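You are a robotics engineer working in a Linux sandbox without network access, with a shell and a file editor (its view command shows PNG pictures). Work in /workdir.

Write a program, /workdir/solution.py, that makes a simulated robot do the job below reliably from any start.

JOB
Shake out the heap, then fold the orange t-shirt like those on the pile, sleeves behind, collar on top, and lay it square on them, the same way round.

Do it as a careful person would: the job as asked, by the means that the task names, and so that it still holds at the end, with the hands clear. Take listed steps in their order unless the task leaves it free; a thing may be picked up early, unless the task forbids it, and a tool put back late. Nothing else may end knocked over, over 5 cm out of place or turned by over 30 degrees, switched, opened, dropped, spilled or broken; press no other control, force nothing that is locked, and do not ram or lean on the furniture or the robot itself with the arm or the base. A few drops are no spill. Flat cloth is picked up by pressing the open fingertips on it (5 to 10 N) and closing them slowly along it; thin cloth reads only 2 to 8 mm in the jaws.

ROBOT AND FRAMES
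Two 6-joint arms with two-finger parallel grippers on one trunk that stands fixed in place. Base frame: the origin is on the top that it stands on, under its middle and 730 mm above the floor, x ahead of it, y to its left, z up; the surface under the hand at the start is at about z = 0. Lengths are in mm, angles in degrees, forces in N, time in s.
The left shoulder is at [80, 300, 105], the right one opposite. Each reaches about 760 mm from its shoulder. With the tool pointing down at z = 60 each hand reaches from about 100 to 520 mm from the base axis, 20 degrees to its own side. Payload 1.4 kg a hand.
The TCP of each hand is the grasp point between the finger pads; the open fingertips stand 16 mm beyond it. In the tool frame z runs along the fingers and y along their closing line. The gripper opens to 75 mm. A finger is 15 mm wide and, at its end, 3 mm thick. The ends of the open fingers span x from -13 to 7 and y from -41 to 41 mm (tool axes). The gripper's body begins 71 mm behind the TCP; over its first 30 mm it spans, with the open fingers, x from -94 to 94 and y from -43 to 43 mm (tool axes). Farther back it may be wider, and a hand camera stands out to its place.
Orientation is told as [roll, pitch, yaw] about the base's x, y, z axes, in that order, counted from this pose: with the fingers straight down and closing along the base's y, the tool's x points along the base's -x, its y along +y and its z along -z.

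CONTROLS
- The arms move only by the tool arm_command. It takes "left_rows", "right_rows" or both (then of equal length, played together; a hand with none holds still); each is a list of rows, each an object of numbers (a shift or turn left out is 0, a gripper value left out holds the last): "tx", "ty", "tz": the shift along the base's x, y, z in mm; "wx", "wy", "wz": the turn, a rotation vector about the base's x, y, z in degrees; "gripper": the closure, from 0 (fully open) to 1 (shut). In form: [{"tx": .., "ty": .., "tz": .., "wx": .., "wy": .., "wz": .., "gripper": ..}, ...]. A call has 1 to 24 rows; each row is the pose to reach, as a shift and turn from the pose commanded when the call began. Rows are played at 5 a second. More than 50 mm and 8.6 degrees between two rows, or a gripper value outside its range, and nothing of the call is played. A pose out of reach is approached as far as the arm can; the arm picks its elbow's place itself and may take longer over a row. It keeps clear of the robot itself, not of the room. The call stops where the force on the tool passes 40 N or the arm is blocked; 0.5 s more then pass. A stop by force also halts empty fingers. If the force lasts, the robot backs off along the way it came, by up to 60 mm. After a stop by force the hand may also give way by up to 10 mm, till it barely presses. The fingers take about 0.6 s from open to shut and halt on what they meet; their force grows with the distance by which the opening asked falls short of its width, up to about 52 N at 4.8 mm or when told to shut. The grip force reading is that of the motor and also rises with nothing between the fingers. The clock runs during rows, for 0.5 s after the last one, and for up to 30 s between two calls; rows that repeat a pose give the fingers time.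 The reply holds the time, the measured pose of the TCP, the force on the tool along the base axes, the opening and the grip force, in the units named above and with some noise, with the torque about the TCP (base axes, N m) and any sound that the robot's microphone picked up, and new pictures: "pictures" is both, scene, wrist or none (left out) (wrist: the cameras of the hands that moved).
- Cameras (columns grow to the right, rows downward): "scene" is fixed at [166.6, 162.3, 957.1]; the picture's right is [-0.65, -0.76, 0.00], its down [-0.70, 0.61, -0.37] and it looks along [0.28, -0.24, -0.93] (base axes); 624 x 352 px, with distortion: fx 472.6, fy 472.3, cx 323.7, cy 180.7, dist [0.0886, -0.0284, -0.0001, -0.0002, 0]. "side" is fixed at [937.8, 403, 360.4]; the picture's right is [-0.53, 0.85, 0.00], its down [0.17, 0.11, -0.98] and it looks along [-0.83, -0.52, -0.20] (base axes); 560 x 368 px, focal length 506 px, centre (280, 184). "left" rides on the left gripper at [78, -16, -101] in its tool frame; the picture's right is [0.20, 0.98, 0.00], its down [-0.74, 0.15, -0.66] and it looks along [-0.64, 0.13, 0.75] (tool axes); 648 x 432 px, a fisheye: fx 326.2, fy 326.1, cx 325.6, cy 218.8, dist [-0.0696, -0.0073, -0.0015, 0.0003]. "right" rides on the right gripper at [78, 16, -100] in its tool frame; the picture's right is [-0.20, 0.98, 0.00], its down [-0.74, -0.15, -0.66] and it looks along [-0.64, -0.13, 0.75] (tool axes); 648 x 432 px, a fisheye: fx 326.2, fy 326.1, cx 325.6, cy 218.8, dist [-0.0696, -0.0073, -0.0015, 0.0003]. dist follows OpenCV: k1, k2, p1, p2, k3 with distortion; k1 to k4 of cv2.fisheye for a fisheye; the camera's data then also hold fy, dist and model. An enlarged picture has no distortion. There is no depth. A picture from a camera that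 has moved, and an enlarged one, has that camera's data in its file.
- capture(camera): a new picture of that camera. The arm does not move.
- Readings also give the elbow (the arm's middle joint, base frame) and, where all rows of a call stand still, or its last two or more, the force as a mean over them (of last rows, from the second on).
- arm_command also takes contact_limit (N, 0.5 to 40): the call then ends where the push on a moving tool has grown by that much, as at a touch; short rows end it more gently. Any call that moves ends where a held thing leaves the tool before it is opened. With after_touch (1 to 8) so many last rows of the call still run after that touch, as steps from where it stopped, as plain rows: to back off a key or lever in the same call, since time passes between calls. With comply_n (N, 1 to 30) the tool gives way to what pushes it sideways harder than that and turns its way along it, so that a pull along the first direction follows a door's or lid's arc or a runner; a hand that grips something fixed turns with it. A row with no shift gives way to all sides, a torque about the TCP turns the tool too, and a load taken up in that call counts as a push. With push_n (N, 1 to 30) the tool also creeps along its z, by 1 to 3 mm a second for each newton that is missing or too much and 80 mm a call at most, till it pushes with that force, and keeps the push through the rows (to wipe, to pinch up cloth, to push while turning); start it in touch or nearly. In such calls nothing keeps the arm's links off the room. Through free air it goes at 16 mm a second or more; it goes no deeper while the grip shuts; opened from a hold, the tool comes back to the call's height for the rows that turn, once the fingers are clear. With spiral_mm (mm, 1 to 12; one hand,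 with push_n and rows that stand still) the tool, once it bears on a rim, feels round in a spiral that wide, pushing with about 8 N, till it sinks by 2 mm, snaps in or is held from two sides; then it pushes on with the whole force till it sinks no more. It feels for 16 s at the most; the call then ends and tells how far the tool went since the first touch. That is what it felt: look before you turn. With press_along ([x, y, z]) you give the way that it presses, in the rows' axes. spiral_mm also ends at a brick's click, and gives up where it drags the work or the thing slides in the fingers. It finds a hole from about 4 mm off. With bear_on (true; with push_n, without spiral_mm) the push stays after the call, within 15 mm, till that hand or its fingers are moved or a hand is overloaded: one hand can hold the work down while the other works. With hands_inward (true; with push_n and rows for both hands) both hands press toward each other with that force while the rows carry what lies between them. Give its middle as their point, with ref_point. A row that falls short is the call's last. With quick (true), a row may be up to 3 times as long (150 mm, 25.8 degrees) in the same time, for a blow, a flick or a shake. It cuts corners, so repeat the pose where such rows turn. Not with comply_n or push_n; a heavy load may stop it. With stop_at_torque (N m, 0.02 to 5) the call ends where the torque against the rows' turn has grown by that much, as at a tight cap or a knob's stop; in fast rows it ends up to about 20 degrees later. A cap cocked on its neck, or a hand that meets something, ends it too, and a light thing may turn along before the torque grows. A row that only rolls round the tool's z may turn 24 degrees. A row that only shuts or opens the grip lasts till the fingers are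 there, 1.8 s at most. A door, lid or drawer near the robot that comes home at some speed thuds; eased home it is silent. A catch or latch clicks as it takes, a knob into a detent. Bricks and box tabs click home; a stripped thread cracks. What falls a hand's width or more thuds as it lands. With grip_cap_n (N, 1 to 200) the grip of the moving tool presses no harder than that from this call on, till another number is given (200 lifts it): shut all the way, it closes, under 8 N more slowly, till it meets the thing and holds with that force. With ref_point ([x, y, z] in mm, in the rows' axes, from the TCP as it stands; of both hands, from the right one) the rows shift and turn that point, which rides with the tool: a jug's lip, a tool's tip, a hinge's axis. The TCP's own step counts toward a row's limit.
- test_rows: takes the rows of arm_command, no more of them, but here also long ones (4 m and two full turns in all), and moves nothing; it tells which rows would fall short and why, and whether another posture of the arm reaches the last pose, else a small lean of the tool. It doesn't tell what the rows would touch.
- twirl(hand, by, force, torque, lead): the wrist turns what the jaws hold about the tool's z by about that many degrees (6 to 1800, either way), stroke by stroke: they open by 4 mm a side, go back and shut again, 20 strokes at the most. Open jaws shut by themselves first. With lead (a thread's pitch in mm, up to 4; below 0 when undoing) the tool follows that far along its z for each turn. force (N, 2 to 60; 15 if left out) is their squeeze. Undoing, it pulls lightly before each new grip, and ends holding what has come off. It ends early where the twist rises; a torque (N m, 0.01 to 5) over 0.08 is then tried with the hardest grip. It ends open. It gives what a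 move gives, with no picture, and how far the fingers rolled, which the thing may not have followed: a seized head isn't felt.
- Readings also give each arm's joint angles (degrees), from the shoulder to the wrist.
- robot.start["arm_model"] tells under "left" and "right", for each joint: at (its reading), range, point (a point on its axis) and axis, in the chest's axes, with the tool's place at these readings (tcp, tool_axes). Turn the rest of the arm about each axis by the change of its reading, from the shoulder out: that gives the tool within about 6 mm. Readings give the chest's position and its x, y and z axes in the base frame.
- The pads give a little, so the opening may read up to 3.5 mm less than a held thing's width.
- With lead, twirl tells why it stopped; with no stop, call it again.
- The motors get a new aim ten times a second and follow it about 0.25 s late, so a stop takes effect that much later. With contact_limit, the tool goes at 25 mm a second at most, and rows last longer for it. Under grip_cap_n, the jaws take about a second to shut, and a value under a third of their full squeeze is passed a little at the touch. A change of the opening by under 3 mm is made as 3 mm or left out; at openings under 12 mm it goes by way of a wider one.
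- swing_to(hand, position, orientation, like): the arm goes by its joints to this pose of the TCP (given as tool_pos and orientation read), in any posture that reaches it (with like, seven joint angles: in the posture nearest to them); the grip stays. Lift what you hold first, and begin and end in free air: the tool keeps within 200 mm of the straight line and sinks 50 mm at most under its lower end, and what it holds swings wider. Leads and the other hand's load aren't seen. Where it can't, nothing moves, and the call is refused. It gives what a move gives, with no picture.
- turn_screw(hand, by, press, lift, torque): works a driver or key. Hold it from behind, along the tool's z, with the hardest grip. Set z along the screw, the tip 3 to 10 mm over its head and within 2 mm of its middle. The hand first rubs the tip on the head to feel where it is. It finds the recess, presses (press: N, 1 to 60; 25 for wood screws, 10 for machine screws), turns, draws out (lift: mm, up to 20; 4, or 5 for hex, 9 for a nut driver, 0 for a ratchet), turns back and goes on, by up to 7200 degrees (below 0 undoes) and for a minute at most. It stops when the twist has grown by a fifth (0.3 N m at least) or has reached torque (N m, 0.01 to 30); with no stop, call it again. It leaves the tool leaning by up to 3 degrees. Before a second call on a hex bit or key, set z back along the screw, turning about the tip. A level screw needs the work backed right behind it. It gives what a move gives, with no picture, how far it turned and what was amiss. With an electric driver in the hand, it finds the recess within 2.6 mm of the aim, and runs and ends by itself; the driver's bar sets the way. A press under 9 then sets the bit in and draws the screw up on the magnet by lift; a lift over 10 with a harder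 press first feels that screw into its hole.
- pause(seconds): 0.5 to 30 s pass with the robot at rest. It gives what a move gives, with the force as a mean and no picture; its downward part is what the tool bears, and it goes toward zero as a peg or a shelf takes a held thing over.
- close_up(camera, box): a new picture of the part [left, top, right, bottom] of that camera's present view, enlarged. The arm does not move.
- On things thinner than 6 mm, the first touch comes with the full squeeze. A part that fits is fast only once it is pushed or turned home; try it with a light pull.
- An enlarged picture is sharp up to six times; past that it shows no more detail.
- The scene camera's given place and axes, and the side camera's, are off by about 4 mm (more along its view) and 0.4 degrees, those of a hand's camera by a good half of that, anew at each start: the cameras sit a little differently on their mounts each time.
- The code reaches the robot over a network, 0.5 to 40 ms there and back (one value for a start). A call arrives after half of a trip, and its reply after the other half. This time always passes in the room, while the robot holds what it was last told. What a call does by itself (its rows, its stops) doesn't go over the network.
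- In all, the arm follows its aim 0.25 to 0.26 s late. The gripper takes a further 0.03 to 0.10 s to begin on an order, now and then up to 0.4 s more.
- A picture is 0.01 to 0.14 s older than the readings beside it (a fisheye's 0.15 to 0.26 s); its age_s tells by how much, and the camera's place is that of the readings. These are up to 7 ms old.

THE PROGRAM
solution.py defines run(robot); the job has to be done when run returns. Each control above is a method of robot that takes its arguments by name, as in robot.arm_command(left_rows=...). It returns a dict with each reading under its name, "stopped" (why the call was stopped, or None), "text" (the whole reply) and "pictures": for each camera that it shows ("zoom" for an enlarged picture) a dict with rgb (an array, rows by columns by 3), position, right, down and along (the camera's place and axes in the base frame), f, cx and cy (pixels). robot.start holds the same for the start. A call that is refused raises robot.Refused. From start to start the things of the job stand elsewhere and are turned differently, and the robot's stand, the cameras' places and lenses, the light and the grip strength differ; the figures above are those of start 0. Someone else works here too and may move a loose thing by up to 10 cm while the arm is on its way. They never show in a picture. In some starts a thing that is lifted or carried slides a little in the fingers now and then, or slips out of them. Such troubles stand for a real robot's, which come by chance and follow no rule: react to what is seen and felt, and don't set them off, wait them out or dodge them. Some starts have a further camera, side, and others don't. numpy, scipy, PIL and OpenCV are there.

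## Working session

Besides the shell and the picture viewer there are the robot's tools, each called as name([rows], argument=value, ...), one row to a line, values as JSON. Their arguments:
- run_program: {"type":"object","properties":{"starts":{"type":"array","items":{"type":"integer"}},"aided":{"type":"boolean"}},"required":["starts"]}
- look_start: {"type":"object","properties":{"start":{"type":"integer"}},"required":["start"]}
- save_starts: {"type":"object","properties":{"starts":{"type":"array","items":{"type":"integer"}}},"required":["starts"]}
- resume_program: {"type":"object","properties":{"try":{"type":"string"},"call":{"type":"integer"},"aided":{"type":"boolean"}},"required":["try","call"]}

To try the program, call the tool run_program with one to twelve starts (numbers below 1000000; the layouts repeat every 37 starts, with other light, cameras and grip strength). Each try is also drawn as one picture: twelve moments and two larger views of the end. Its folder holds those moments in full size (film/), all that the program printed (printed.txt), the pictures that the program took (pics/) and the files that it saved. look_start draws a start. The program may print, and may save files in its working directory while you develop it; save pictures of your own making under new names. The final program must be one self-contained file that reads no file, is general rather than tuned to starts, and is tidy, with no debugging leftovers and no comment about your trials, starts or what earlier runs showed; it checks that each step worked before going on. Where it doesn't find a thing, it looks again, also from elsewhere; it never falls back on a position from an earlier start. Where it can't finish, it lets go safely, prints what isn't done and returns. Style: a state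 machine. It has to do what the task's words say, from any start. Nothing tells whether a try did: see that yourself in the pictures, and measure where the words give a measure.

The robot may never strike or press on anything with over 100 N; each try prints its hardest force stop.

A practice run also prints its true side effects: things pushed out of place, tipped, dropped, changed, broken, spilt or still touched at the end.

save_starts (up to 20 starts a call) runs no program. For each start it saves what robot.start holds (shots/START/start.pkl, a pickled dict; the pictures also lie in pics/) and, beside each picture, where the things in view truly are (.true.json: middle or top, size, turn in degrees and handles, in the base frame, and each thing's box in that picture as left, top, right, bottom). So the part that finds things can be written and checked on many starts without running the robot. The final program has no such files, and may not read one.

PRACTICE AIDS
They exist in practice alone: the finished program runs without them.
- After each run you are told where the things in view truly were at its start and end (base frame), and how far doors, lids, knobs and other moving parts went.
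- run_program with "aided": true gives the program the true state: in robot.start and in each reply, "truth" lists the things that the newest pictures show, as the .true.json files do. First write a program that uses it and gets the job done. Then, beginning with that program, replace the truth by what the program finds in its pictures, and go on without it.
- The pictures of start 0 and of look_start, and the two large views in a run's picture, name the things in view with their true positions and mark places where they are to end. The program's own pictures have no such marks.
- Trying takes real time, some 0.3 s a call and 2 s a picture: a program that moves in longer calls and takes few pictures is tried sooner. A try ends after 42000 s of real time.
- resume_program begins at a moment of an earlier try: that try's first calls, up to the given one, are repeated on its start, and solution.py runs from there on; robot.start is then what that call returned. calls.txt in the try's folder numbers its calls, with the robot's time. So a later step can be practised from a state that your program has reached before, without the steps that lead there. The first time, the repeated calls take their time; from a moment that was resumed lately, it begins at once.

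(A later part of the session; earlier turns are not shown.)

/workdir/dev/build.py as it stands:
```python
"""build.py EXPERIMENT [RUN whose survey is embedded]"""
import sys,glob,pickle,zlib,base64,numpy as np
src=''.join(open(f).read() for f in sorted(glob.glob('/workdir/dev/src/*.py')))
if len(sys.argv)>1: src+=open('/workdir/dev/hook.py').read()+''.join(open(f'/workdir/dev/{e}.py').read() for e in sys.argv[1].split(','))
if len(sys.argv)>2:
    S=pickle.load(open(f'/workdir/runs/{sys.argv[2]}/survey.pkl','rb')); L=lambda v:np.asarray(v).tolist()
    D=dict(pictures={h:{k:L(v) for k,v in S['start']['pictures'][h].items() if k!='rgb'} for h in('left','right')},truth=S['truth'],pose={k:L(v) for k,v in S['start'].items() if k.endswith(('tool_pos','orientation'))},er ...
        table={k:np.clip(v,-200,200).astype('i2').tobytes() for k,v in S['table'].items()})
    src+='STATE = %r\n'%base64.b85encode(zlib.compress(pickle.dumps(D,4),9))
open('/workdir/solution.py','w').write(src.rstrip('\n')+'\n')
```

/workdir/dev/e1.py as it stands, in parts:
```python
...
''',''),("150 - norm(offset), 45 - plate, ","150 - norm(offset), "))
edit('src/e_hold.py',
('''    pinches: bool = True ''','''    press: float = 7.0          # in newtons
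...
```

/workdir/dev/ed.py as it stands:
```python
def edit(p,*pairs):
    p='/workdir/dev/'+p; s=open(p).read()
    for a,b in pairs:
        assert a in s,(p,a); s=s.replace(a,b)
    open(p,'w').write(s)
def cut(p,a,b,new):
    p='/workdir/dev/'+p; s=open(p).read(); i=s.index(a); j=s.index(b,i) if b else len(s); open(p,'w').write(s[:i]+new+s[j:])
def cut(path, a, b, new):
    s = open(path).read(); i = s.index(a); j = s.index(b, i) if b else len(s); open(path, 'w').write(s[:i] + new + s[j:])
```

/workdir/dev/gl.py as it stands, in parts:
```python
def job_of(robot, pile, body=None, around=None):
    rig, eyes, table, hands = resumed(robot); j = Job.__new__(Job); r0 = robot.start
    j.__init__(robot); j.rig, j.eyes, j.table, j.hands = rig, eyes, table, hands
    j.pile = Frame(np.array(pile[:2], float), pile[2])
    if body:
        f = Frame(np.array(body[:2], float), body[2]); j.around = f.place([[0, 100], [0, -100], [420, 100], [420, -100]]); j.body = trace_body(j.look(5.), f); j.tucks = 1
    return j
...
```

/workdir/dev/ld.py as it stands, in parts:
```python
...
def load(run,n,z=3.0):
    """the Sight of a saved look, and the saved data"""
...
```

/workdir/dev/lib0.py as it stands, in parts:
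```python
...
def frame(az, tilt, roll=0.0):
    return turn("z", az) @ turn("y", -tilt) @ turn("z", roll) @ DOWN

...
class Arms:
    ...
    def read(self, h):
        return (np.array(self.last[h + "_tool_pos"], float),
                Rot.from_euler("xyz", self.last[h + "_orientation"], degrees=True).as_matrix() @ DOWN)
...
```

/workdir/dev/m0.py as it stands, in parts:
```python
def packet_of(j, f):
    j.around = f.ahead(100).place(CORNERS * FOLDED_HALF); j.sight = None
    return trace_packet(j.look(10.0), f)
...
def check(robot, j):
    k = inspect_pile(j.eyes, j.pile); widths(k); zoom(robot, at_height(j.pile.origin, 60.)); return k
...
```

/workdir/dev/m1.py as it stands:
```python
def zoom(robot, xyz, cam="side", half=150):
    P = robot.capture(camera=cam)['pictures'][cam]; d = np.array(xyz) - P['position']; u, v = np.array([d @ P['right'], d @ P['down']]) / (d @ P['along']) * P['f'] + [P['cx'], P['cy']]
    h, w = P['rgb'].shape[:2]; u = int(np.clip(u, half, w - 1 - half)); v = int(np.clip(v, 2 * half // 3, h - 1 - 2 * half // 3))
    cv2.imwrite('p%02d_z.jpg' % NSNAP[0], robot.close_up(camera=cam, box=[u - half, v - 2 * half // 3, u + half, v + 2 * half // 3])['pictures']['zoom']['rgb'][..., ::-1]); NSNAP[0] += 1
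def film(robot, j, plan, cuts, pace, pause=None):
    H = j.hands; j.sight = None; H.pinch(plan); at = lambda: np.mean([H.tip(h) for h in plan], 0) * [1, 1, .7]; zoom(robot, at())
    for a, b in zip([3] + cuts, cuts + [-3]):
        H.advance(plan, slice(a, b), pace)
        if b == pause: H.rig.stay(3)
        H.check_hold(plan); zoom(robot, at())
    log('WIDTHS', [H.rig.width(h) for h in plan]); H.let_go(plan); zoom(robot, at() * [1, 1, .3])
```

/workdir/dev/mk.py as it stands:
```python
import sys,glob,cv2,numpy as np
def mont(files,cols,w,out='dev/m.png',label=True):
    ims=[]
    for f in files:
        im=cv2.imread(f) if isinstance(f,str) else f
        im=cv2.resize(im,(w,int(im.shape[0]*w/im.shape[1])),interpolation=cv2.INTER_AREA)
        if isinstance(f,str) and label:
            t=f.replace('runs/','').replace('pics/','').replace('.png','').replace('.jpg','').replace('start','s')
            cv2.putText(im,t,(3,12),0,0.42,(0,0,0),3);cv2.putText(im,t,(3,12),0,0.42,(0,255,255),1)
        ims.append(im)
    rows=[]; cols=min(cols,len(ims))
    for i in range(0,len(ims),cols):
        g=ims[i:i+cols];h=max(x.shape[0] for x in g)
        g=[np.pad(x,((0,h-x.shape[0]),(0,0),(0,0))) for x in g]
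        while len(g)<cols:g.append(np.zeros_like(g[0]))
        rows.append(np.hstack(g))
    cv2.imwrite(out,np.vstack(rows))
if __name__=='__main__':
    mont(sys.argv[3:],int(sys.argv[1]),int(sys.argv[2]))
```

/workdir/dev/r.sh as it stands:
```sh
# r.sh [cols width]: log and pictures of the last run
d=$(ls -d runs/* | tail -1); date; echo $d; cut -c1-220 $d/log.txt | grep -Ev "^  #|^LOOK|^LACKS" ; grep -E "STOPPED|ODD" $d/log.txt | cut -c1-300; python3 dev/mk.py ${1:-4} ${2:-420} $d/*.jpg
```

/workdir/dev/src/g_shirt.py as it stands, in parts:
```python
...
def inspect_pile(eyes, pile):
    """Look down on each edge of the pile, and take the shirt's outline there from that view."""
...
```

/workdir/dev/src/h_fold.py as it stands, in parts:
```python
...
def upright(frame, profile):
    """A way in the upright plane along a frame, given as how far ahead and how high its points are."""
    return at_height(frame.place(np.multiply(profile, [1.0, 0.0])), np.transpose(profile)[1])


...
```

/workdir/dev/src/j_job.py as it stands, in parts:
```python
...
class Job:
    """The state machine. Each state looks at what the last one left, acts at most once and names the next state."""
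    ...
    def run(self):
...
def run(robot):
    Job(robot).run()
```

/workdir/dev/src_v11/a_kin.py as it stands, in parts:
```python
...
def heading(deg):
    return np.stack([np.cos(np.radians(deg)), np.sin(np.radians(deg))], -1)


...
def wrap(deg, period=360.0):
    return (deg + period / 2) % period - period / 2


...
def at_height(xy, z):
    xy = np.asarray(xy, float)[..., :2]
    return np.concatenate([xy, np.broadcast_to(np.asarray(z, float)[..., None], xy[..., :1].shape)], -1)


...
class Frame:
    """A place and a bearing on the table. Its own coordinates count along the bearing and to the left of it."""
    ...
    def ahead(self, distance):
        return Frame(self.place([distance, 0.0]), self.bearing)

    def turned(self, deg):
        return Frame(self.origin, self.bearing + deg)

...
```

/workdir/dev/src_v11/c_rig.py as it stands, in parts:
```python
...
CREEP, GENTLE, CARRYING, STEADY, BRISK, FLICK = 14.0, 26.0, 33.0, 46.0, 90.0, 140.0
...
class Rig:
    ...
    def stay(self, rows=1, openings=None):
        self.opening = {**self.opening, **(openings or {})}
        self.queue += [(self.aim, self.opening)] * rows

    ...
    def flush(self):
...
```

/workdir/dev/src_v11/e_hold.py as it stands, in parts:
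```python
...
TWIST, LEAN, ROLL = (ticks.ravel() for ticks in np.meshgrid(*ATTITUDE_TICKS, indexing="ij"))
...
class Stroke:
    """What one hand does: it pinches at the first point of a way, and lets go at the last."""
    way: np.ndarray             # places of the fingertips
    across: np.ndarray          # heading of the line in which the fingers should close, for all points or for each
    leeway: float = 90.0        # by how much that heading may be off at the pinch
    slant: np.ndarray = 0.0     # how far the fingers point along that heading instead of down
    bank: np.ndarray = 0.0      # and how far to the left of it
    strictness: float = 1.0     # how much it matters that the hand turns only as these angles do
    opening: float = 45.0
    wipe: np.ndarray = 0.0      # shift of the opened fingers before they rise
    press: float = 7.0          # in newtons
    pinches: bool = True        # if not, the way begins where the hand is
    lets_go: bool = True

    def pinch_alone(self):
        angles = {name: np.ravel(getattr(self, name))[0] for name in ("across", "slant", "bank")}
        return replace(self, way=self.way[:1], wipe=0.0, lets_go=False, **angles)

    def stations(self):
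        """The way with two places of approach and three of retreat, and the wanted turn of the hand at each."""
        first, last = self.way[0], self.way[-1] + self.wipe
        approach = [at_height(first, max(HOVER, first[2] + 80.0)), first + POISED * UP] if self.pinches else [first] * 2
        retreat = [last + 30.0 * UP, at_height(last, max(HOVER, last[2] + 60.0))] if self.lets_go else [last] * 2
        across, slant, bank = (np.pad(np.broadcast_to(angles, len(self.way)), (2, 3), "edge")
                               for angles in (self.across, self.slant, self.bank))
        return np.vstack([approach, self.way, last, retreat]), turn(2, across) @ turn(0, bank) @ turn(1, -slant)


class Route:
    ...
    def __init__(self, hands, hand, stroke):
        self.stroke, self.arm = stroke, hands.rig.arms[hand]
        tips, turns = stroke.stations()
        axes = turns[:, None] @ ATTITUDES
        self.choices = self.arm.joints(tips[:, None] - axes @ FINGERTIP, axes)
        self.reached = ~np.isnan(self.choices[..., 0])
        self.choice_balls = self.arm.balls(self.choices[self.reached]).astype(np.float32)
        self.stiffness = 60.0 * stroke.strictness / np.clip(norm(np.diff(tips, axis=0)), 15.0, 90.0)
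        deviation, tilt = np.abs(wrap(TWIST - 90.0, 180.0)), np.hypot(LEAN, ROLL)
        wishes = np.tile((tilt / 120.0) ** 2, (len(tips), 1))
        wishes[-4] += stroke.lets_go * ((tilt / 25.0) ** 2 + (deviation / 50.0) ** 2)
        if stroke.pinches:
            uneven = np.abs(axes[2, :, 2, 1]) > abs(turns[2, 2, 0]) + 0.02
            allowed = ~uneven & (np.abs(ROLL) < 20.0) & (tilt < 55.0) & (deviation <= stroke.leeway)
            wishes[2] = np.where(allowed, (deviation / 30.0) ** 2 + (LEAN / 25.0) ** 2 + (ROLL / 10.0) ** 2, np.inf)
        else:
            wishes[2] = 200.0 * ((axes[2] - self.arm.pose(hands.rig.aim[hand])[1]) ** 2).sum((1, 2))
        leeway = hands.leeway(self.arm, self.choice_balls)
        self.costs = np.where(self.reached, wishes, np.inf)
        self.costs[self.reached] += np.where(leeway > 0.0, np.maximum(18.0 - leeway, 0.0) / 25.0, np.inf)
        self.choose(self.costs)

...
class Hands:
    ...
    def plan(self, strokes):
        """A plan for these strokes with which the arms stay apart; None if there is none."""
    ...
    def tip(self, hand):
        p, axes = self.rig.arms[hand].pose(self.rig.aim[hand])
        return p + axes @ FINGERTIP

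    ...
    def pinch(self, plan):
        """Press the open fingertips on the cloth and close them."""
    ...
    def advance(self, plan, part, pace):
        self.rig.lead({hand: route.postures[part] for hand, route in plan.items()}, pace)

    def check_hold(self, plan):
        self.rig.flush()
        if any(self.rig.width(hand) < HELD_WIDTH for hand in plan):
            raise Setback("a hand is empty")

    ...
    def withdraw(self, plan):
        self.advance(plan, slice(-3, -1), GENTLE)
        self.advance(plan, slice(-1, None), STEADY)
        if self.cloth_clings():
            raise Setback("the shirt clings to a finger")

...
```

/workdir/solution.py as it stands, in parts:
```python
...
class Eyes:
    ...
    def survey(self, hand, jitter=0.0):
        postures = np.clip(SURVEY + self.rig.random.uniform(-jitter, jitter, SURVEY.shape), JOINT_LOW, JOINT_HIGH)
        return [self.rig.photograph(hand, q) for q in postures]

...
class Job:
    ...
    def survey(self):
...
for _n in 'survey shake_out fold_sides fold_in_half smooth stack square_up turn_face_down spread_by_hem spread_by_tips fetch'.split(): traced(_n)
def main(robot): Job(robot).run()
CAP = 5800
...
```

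View /workdir/dev/m.png

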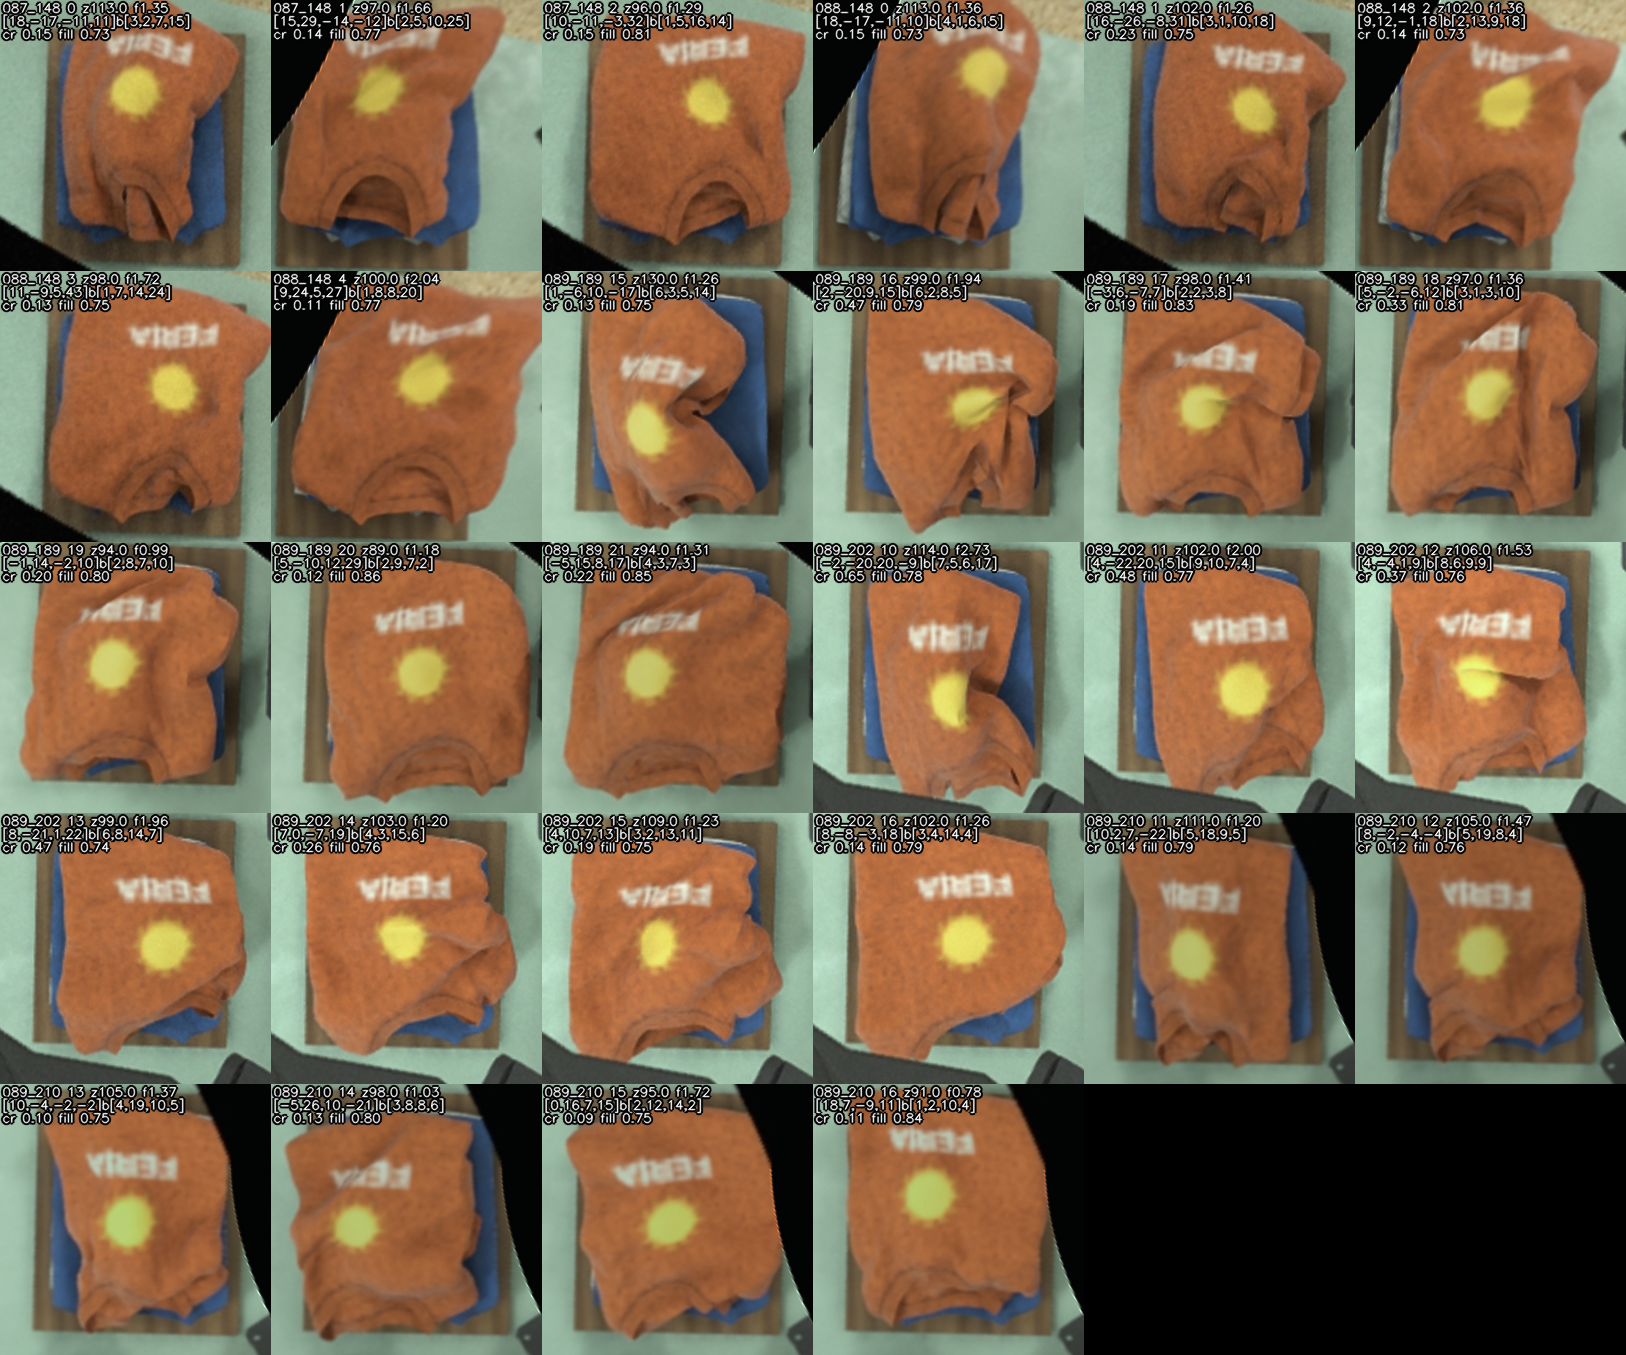

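```bash
cd /workdir/dev; for v in 1 2 3 4 5 6 7 8 9 10 11; do echo "--- v$v"; grep -h -A4 -E "^def plan_(stack|ferry|carry|lift|swing|drape|lay|hang|one|single|nudge|tug|drag|pull|flat)" src_v$v/*.py | grep -E '^def|"""|^    [A-Z]' | cut -c1-170; done; ls ../runs | awk -F_ '{print $1}' | uniq -c | tail -32 | awk '{printf "%s:%s ", $2,$1}'; ls ../runs/085*/ | head -50
```

```text
--- v1
def plan_stack(hands, points, facing, lift, target):
    """A plan to take the strip by its shoulders, raise it by this lift (ahead, up) and lay it doubled on the target."""
--- v2
def plan_stack(hands, points, facing, lift, target):
    """A plan to take the strip by its shoulders, raise it by this lift (ahead, up) and lay it doubled on the target."""
--- v3
def plan_stack(hands, packet, target):
    """A plan to take the packet by both ends of its fold and lay it face up on the target."""
--- v4
def plan_stack(hands, packet, target):
    """A plan to take the packet by both ends of its fold and lay it face up on the target."""
--- v5
def plan_ferry(hands, packet, pile):
    """A plan for one hand to take the face-up packet behind its fold and swing it round its own foot to the pile."""
def plan_tug(hands, stacked):
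    """A plan to draw out the edge that falls shortest of its place, at one end or at both; None if none does."""
--- v6
def plan_ferry(hands, packet, pile):
    """A plan for one hand to take the face-up packet behind its fold and swing it round its own foot to the pile."""
def plan_tug(hands, stacked):
    """A plan to draw out the corner that falls shortest of its place, or two such; None if none does."""
--- v7
def plan_carry(hands, packet, pile):
    """A plan for both hands to take the packet by the ends of its fold and lay it on the pile."""
def plan_ferry(hands, packet, pile):
    """A plan for one hand to take the packet behind its fold and swing it round its own foot to the pile."""
def plan_tug(hands, stacked):
    """A plan to draw out the corner that falls shortest of its place, or two such; None if none does."""
--- v8
def plan_carry(hands, packet, pile):
    """A plan for both hands to take the packet by the ends of its fold and lay it on the pile."""
def plan_ferry(hands, packet, pile):
    """A plan for one hand to take the packet behind its fold and swing it round its own foot to the pile."""
def plan_tug(hands, stacked):
    """A plan to draw out the corner that falls shortest of its place, or two such; None if none does."""
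--- v9
def plan_carry(hands, packet, pile):
    """A plan for both hands to take the packet by its sides, through all layers, and lay it on the pile.
    On the way the hands tip it, so that the collar end falls straight, and they land moving ahead, so that it trails.
    """
def plan_ferry(hands, packet, pile):
    """A plan for one hand to take the packet by a ridge across it and swing it round its own foot to the pile."""
def plan_tug(hands, stacked):
    """A plan to draw out the corner that falls shortest of its place, or two such; None if none does."""
--- v10
def plan_carry(hands, packet, pile):
    """A plan for both hands to take the packet by its sides, through all layers, and lay it on the pile.
    The hands land moving ahead, so that the collar end trails.
    """
def plan_ferry(hands, packet, pile):
    """A plan for one hand to take the packet by a ridge across it and swing it round its own foot to the pile."""
def plan_tug(hands, stacked):
    """A plan to draw out the corner that falls shortest of its place, or two such; None if none does."""
--- v11
def plan_carry(hands, packet, pile):
    """A plan for both hands to take the packet by its sides, through all layers, and lay it on the pile.
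    The hands land moving ahead, so that the collar end trails.
    """
def plan_ferry(hands, packet, pile):
    """A plan for one hand to take the packet by a ridge across it and swing it round its own foot to the pile."""
def plan_tug(hands, stacked):
    """A plan to draw out the corner that falls shortest of its place, or two such; None if none does."""
057:1 058:1 059:1 060:1 061:1 062:1 063:1 064:1 065:1 066:12 067:1 068:1 069:1 070:1 071:1 072:1 073:1 075:12 076:1 077:1 078:1 079:1 080:1 081:1 082:1 083:1 084:1 085:1 086:1 087:1 088:1 089:12 calls.txt
film
film.png
log.txt
look00.pkl
look01.pkl
p00_z.jpg
p01_z.jpg
p02_z.jpg
p03_z.jpg
p04_z.jpg
p05_z.jpg
p06_z.jpg
p07_z.jpg
pics
printed.txt
solution.py
v00.jpg
v01.jpg
```

```bash
cd /workdir/runs; for r in 081 082 083 084 085 086; do echo "--- $r"; python3 - $r <<'E'
import sys,glob
s=open(glob.glob(sys.argv[1]+'*/solution.py')[0]).read(); i=s.rindex('def main'); print(s[i:].split('STATE =')[0].split('\n',3)[3][:900])
E
done; cd ../dev; python3 - <<'E'
import glob
from mk import mont
mont(sorted(glob.glob('/workdir/runs/085*/p*_z.jpg'))+sorted(glob.glob('/workdir/runs/086*/p*_z.jpg')),5,320,out='/workdir/dev/m.png')
E
```

```text
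--- 081
    Z = [110, 85, 76, 68, 60, 52, 44, 36, 28, 20, 14, 12, 12, 12, 12, 12]; O = [0] * 11 + [20, 38, 56, 75, 75]; A = [0] + [45] * 8 + [40, 34, 28, 22, 16, 8, 0]
    M = [[a * (-1) ** i, 0, z, o, 0] for i, (z, o, a) in enumerate(zip(Z, O, A))]
    rub(robot, j, plan_rub(j.hands, 'left', p, j.pile, M, base=50.), M, (4, 5, 7, 8, 10, 15), 46.); on_pile(check(robot, j))

--- 082
    rub(robot, j, plan_rub(j.hands, 'left', p, j.pile, M, base=50., **V), M, SHOTS, PACE); on_pile(check(robot, j))
V = {}; PACE = 41.; SHOTS = (3, 5, 7, 9, 10, 14)
Z = [110, 85, 74, 64, 54, 46, 38, 30, 24, 20, 16, 12, 12, 12, 12]; O = [0] * 11 + [20, 38, 56, 75]; U = [-110, -110, -30, -110, -30, -110, -30, -110, -30, -110, -10, 12, -12, 8, 0]
M = [[u, 0, z, o, 0] for z, o, u in zip(Z, O, U)]

--- 083
    rub(robot, j, plan_rub(j.hands, 'right', p, g, M, floor=0.), M, (), PACE); p = packet_of(j, g.ahead(110).turned(180.))
    rub(robot, j, plan_rub(j.hands, 'left', p, j.pile, M), M, SHOTS, PACE); on_pile(check(robot, j))
PACE = 33.; SHOTS = (4, 6, 8, 10, 14)
Z = [110, 85, 75, 66, 57, 48, 39, 30, 22, 15, 10, 10, 10, 10, 10, 12]; O = [0] * 11 + [20, 38, 56, 75, 75]; A = [0] + [32] * 9 + [28, 24, 20, 16, 10, 0]
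M = [[a * (-1) ** i, 0, z, o, 0] for i, (z, o, a) in enumerate(zip(Z, O, A))]

--- 084
    rub(robot, j, plan_rub(j.hands, 'right', p, j.pile.turned(10), M), M, SHOTS, PACE); on_pile(check(robot, j))
PACE = 33.; SHOTS = (4, 6, 8, 10, 14)
Z = [110, 85, 75, 66, 57, 48, 39, 30, 22, 15, 10, 10, 10, 10, 10, 12]; O = [0] * 11 + [20, 38, 56, 75, 75]; A = [0] + [32] * 9 + [28, 24, 20, 16, 10, 0]
M = [[a * (-1) ** i, 0, z, o, 0] for i, (z, o, a) in enumerate(zip(Z, O, A))]

--- 085
    g = Frame(np.array([265., -105.]), 118.); j.hands.brush(plan_slide(j.hands, p, g)); p = packet_of(j, g.ahead(110).turned(180.))
    rub(robot, j, plan_rub(j.hands, HAND, p, j.pile.turned(180.), M, **V), M, SHOTS, PACE); on_pile(check(robot, j))
PACE = 22.; SHOTS = (2, 3, 4, 5, 7); HAND = 'left'; V = dict(twist=0., hold=135., opening=75.)
M = [[90, 0, 150, 0, -25], [85, 0, 100, 0, -25], [40, 0, 60, 0, -25], [0, 0, 36, 0, -25], [-40, 0, 20, 0, -25], [0, 0, 12, 0, 0], [0, 0, 10, 35, 0], [0, 0, 9, 75, 0]]

--- 086
    g = j.pile.ahead(-275.); j.hands.brush(plan_slide(j.hands, p, g)); p = packet_of(j, g.ahead(110).turned(180.))
    film(robot, j, plan_drag(j.hands, p, j.pile, half=95.), [6, 7, 8], CREEP); check(robot, j)
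```

View /workdir/dev/m.png

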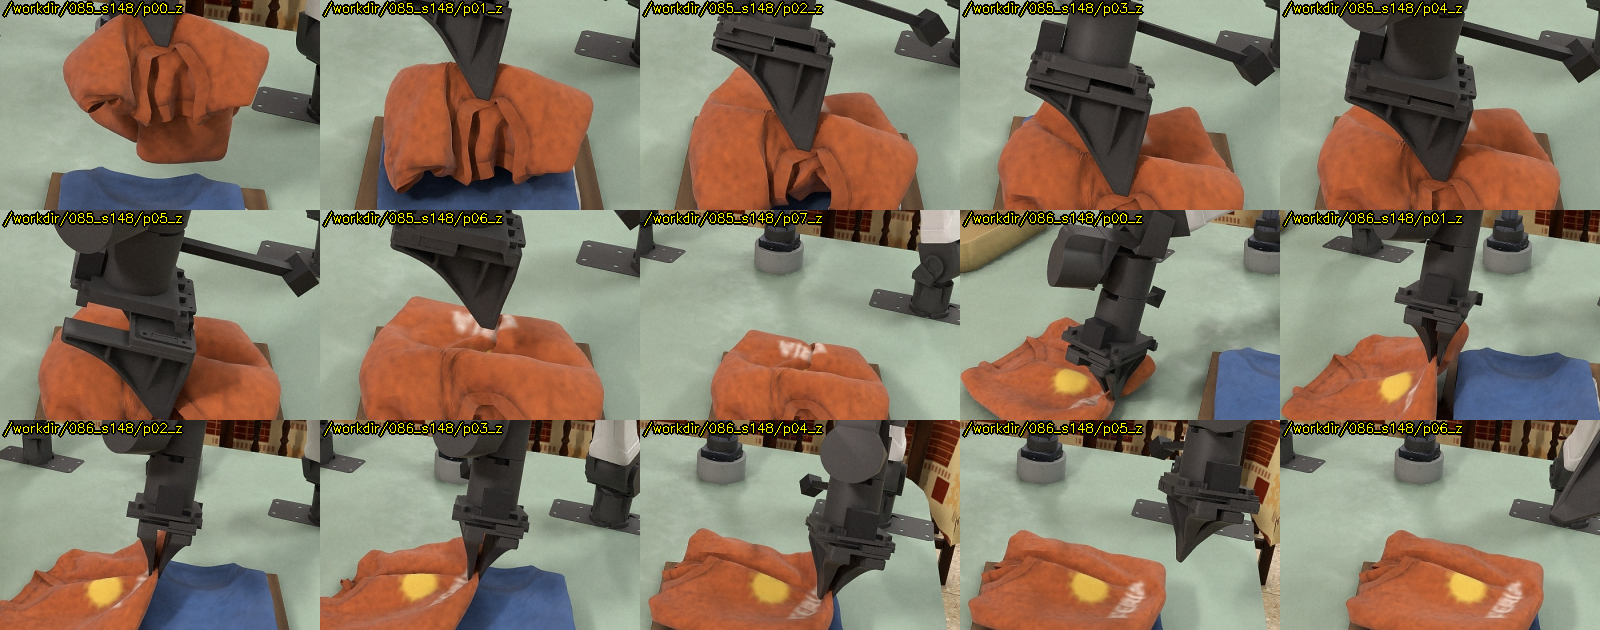

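```bash
cd /workdir/runs; for r in 069 070 071 072 073 076 077 078 079 080 087; do echo "--- $r"; python3 - $r <<'E'
import sys,glob
s=open(glob.glob(sys.argv[1]+'*/solution.py')[0]).read(); i=s.rindex('def main'); print(s[i:].split('STATE =')[0].split('\n',3)[3][:330].strip())
E
done; python3 - <<'E'
import pickle
S=pickle.load(open('/workdir/runs/089_start189/survey.pkl','rb'))
m=S['start']['arm_model']['left']; print([j['range'] for j in m['joints']] if 'joints' in m else m)
E
grep -E "^PINCH" 089_start{189,191,202,210,215}/log.txt | grep -v "'r'.*'l'\|'l'.*'r'" | grep "\[0\]" | cut -c1-100
```

```text
--- 069
film(robot, j, plan_double2(j.hands, j.body, [[-180, 165], [-250, 135], [-305, 95]], (40., -10.)), [9], CARRYING)
    j.body = replace(j.body, frame=j.body.frame.ahead(60.))
    packet_of(j, j.body.frame.ahead(WAIST).turned(180.))
--- 070
film(robot, j, plan_double2(j.hands, j.body, [[-180, 160], [-250, 120], [-290, 70], [-310, 26]], (40., 6.), toe=165., pitch=30., widen=16., strictness=3., leeway=30.), [9], CARRYING)
    j.body = replace(j.body, frame=j.body.frame.ahead(60.))
    packet_of(j, j.body.frame.ahead(WAIST).turned(180.))
--- 071
film(robot, j, plan_double2(j.hands, j.body, [[-180, 160], [-255, 120], [-298, 70], [-320, 26]], (34., 8.), toe=165., pitch=30., widen=22., strictness=3., leeway=30., out=22.), [], CARRYING)
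    j.body = replace(j.body, frame=j.body.frame.ahead(60.))
    packet_of(j, j.body.frame.ahead(WAIST).turned(180.))
--- 072
while j.smooth() is State.SMOOTH: zoom(robot, at_height(j.fold.origin, 0))
    j.stack(); check(robot, j)
--- 073
while j.smooth() is State.SMOOTH: zoom(robot, at_height(j.fold.origin, 0))
    j.stack(); check(robot, j)
--- 076
film(robot, j, plan_carry(j.hands, p, j.pile), [6, -6, -5, -4], CARRYING, -6); check(robot, j)
--- 077
film(robot, j, plan_ferry2(j.hands, 'left', p, j.pile), [-7, -5, -4], CARRYING, -7); k = check(robot, j)
    for side in (1, -1):
        if plan := plan_side(j.hands, k, side, -40.): j.make(plan, CREEP); k = check(robot, j)
--- 078
film(robot, j, plan_roof(j.hands, 'right', p, j.pile), [-6], CARRYING, -6); k = check(robot, j)
    for side in (1, -1):
        if plan := plan_side(j.hands, k, side, -15., 98.): film(robot, j, plan, [], CREEP); k = check(robot, j)
--- 079
Z = [110, 95, 85, 76, 68, 60, 52, 44, 36, 28, 20, 14, 10, 10, 10, 10, 14]; O = [0] * 12 + [20, 38, 56, 75, 75]
    M = [[28 * (-1) ** i * (0 < i < 16), 0, z, o, 0] for i, (z, o) in enumerate(zip(Z, O))]
    rub(robot, j, plan_rub(j.hands, 'right', p, g, M, floor=0.), M, (5, 8, 11, 15), 29.); packet_of(j, g.ahead(110).turned(
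--- 080
j.make(plan_carry(j.hands, p, Frame(j.pile.place([-20, -15]), j.pile.bearing - 10)), CARRYING, LANDING); k = check(robot, j)
    Z = [110, 85, 76, 68, 60, 52, 44, 36, 28, 20, 14, 12, 12, 12, 12, 12]; O = [0] * 11 + [20, 38, 56, 75, 75]; A = [0] + [22] * 9 + [18, 15, 12, 9, 5, 0]
    M = [[a * (-1) ** i, 0, z, o, 0] for i, (z
--- 087
plan = plan_rub(H, 'right', p, j.pile, [[0, 0, 160, 0, 0], [0, 0, 160, 0, 0]]); H.pinch(plan)
    H.advance(plan, slice(3, 10), CARRYING); H.rig.stay(5); H.check_hold(plan); zoom(robot, H.tip('right') * [1, 1, .7], half=110)
    H.rig.stay(3, {'right': 75.}); H.rig.flush(); zoom(robot, H.tip('right') * [1, 1, .4], half=110);
{'at': [0.4, 25.1, 0.0, 75.79, 80.0, 89.83, 0.44], 'range': [[-148.0, 173.0], [-88.0, 118.0], [0.0, 0.0], [2.0, 175.0], [-88.0, 88.0], [2.0, 178.0], [-118.0, 118.0]], 'point': [[60.0, 300.0, -40.9], [80.0, 299.8, 0.0], [80.0, 299.8, 0.0], [192.0, 299.1, 239.1], [443.9, 297.3, 251.7], [482.3, 297.1, 177.1], [442.2, 297.2, 142.4]], 'axis': [[0.0, 0.0, -1.0], [0.0069, 1.0, 0.0], [0.0, 0.0, 0.0], [0.0069, 1.0, 0.0], [0.0069, 1.0, 0.0], [0.9999, -0.0069, -0.0156], [0.0156, 0.0029, 0.9999]], 'slides': [False, False, False, False, False, False, False], 'tcp': [396.2, 296.8, 12.1], 'tool_axes': [[-0.9999, -0.0007, 0.0156], [-0.0007, 1.0, -0.0029], [-0.0156, -0.0029, -0.9999]]}
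089_start189/log.txt:PINCH [('l', (0, -10, 0), (0, -20, 45), 31.6)] [0]
089_start191/log.txt:PINCH [('r', (0, -20, 0), (0, 0, 30), 27.3)] [0]
089_start191/log.txt:PINCH [('r', (0, 0, 0), (0, 0, 0), 5.2)] [0]
089_start191/log.txt:PINCH [('r', (0, -20, 0), (0, 0, 30), 25.3)] [0]
089_start202/log.txt:PINCH [('r', (0, -10, 0), (0, 0, 30), 19.1)] [0]
089_start210/log.txt:PINCH [('l', (0, -10, 0), (0, -20, 15), 12.7)] [0]
089_start215/log.txt:PINCH [('l', (0, -20, 0), (0, -20, 15), 7.7)] [0]
```

```bash
cd /workdir/dev; cp -r src src_v12; cat > m6.py <<'E'

def plan_flip(hands, hand, start, target, floor, opening=60., hang=205., slants=(10., 0., -30.)):
    top = floor + hang + 15
    raised = upright(start, [[0, 3], [5, 50], [20, 110], [40, 170], [60, top]])
    laid = upright(target, np.array([[-1.15, 1.0], [-1.0, .88], [-.8, .8], [-.6, .64], [-.38, .43], [-.17, .2], [0, .06]]) * hang + [0, floor])
    way = np.vstack([raised, np.linspace(raised[-1], at_height(laid[0], top), 5)[1:-1], laid]); n = np.arange(len(way))
    across = np.interp(n, [4, 8], [start.bearing, start.bearing + wrap(target.bearing - start.bearing)])
    return hands.plan({hand: Stroke(way, across, 5., np.interp(n, [0, 4, 8, 13], np.array(slants)[[0, 1, 1, 2]]), strictness=20., opening=opening, press=8., wipe=at_height(30 * heading(target.bearing), 0.))})
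E
cat > m2.py <<'E'
def main(robot):
    if robot.start['time_s'] < 1: return Job(robot).run()
    j = job_of(robot, (432, 170, 18.4)); f = Frame(np.array([432., -216.]), 204.5)
    t = Frame(np.array([265., -265.]), 204.5)
    film(robot, j, plan_flip(j.hands, 'right', f.ahead(16.), t, 0.), [11, 15, 17], CARRYING, 11)
    p = packet_of(j, t.turned(180.))
    film(robot, j, plan_flip(j.hands, 'right', p.frame.ahead(16.), j.pile.ahead(92.), 50.), [11, 15, 17], CARRYING, 11); check(robot, j)
CAP = 1500
E
cd ..; python3 dev/build.py m0,trace,gl,x1,m1,m6,m2 075_start148
```

```text
(no output)
```

resume_program(try="075_start148", call=230, aided=true)

```text
start 148: the program ran to its end; ended at 453 s after 57 calls; force stops 0; side effects: none; picture: runs/090_start148/film.png
truly, at the start (base frame, mm): orange t-shirt middle [396.0, -240.0, 32.0], its own corners (two of the hem, then the upper outer ends) [[386.0, -284.0, 2.0], [380.0, -221.0, 1.0], [374.0, -143.0, 1.0], [458.0, -262.0, 1.0]], the middle of its top edge [379.0, -210.0, 51.0], 20% lying open; folded blue t-shirt middle [431.0, 169.0, 39.0], turned 108.0 degrees; folded white t-shirt middle [429.0, 171.0, 18.0], turned 105.0 degrees; linen board middle [431.0, 175.0, 4.0], turned 107.0 degrees; small wash basket middle [172.0, -657.0, 33.0], turned 94.0 degrees
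truly, at the end (base frame, mm): orange t-shirt middle [422.0, 175.0, 67.0], its own corners (two of the hem, then the upper outer ends) [[383.0, 160.0, 57.0], [338.0, 271.0, 18.0], [317.0, 100.0, 39.0], [352.0, 57.0, 50.0]], the middle of its top edge [325.0, 186.0, 55.0], 28% lying open; folded blue t-shirt middle [431.0, 169.0, 39.0], turned 108.0 degrees; folded white t-shirt middle [429.0, 171.0, 18.0], turned 105.0 degrees; linen board middle [431.0, 175.0, 4.0], turned 107.0 degrees
```

```bash
cd /workdir; sh dev/r.sh 5 330
```

```text
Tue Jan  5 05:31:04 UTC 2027
runs/090_start148
PINCH [('r', (0, 10, 15), (0, 20, 0), 16.2)] [10]
WIDTHS [3.6]
PACKET [250, -286] 385.1 [225, 191] short 142 fill 0.82
PINCH [('r', (0, 0, 0), (30, -30, -75), 62.7)] [10]
WIDTHS [4.0]
OVERHANG far,left,near,right [10, 43, 17, 10] b [8, 13, 3, 12] skew 3 fill 0.65 collar 30 3.6 sh 142 cr 0.43 flaw 5.68 False 118.0
NOTE pulls [(17, 50), (-15, 34), (27, 31)] [89, 111, 120, 127, 137, 105] [56, 63, 73, 90, 98, 104]
NOTE sides [63, 104, 120, 127, 134] [47, 60, 72, 93, 101]
```

View /workdir/dev/m.png

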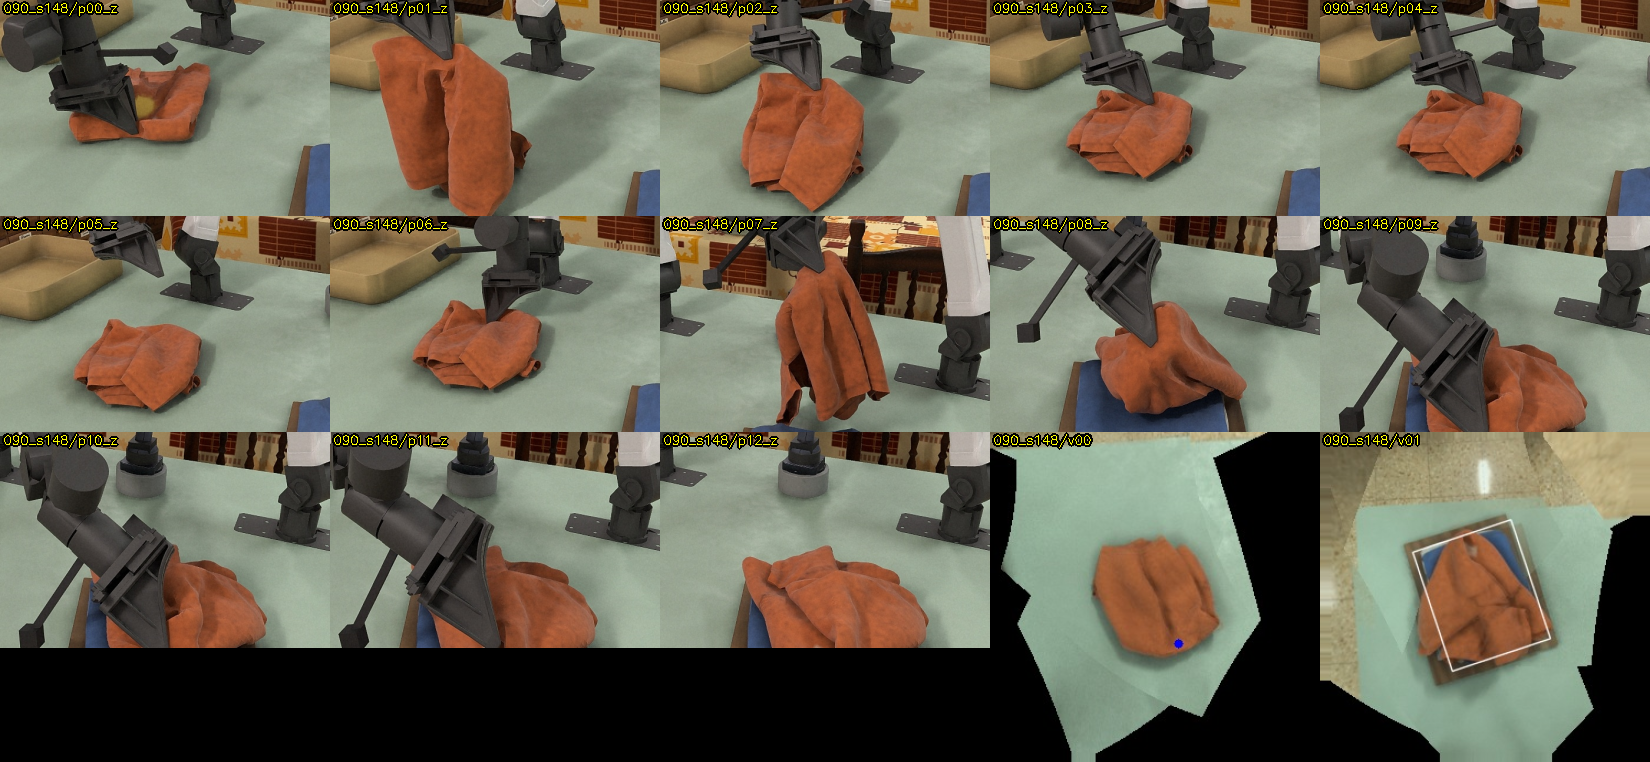

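```bash
cd /workdir/dev; python3 - <<'E'
from ed import *
edit('src/e_hold.py',("    lets_go: bool = True\n","    lets_go: bool = True\n    level: bool = False         # whether both fingertips have to stay at one height\n"),
("        wishes = np.tile((tilt / 120.0) ** 2, (len(tips), 1))\n","        wishes = np.tile((tilt / 120.0) ** 2 + stroke.level * np.abs(ROLL), (len(tips), 1))\n"))
E
cat > m6.py <<'E'

def plan_drop(hands, hand, start, target, z, floor=3., opening=70.):
    raised = upright(start, np.c_[np.zeros(5), np.linspace(floor, max(z, 170.), 5)])
    way = np.vstack([raised, np.linspace(raised[-1], at_height(target.origin, z), 5)[1:]]); n = np.arange(len(way))
    across = 90 + np.interp(n, [4, 8], [start.bearing, start.bearing + wrap(target.bearing - start.bearing)])
    return hands.plan({hand: Stroke(way, across, 5., strictness=40., opening=opening, press=10., level=True)})
def drop(robot, j, plan):
    H = j.hands; (hand,) = plan; j.sight = None; H.pinch(plan); H.advance(plan, slice(3, -3), CARRYING); H.rig.stay(5); H.check_hold(plan); zoom(robot, H.tip(hand) * [1, 1, .8], half=110)
    H.rig.stay(3, {hand: 75.}); H.rig.flush(); zoom(robot, at_height(H.tip(hand), 70.), half=110); H.withdraw(plan)
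E
cat > m2.py <<'E'
def main(robot):
    if robot.start['time_s'] < 1: return Job(robot).run()
    j = job_of(robot, (432, 170, 18.4)); f = Frame(np.array([432., -216.]), 204.5); t = j.pile.turned(180.)
    drop(robot, j, plan_drop(j.hands, 'left', f.ahead(116.), t, 300.)); k = inspect_pile(j.eyes, j.pile)
    drop(robot, j, plan_drop(j.hands, 'left', Frame(k.sight.points.mean(0), t.bearing + k.skew), t, 245., 53.)); k = inspect_pile(j.eyes, j.pile)
CAP = 1500
E
cd ..; python3 dev/build.py m0,trace,gl,x1,m1,m6,m2 075_start148
```

```text
(no output)
```

resume_program(try="075_start148", call=230, aided=true)

```text
start 148: the program ran to its end; ended at 393 s after 0 calls; force stops 0; side effects: none; picture: runs/091_start148/film.png
truly, at the start (base frame, mm): orange t-shirt middle [396.0, -240.0, 32.0], its own corners (two of the hem, then the upper outer ends) [[386.0, -284.0, 2.0], [380.0, -221.0, 1.0], [374.0, -143.0, 1.0], [458.0, -262.0, 1.0]], the middle of its top edge [379.0, -210.0, 51.0], 20% lying open; folded blue t-shirt middle [431.0, 169.0, 39.0], turned 108.0 degrees; folded white t-shirt middle [429.0, 171.0, 18.0], turned 105.0 degrees; linen board middle [431.0, 175.0, 4.0], turned 107.0 degrees; small wash basket middle [172.0, -657.0, 33.0], turned 94.0 degrees
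truly, at the end (base frame, mm): orange t-shirt middle [337.0, -257.0, 14.0], its own corners (two of the hem, then the upper outer ends) [[282.0, -309.0, 9.0], [283.0, -259.0, 5.0], [277.0, -230.0, 10.0], [320.0, -264.0, 5.0]], the middle of its top edge [224.0, -325.0, 2.0], 32% lying open; folded blue t-shirt middle [431.0, 169.0, 39.0], turned 108.0 degrees; folded white t-shirt middle [429.0, 171.0, 18.0], turned 105.0 degrees; linen board middle [431.0, 175.0, 4.0], turned 107.0 degrees
```

```bash
cd /workdir; sh dev/r.sh 3 400
```

```text
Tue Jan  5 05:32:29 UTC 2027
runs/091_start148
Traceback (most recent call last):
  File "solution.py", line 1913, in run
    try: main(robot)
         ~~~~^^^^^^^
  File "solution.py", line 2041, in main
    drop(robot, j, plan_drop(j.hands, 'left', f.ahead(116.), t, 300.)); k = inspect_pile(j.eyes, j.pile)
    ~~~~^^^^^^^^^^^^^^^^^^^^^^^^^^^^^^^^^^^^^^^^^^^^^^^^^^^^^^^^^^^^^^
  File "solution.py", line 2036, in drop
    H = j.hands; (hand,) = plan; j.sight = None; H.pinch(plan); H.advance(plan, slice(3, -3), CARRYING); H.rig.stay(5); H.check_hold(plan); zoom(robot, H.tip(hand) * [1, 1, .8], half=110)
                 ^^^^^^^
TypeError: cannot unpack non-iterable NoneType object
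[ WARN:0@0.008] global loadsave.cpp:275 findDecoder imread_('runs/091_start148/*.jpg'): can't open/read file: check file path/integrity
Traceback (most recent call last):
  File "/workdir/dev/mk.py", line 19, in <module>
    mont(sys.argv[3:],int(sys.argv[1]),int(sys.argv[2]))
    ~~~~^^^^^^^^^^^^^^^^^^^^^^^^^^^^^^^^^^^^^^^^^^^^^^^^
  File "/workdir/dev/mk.py", line 6, in mont
    im=cv2.resize(im,(w,int(im.shape[0]*w/im.shape[1])),interpolation=cv2.INTER_AREA)
                            ^^^^^^^^
AttributeError: 'NoneType' object has no attribute 'shape'
```

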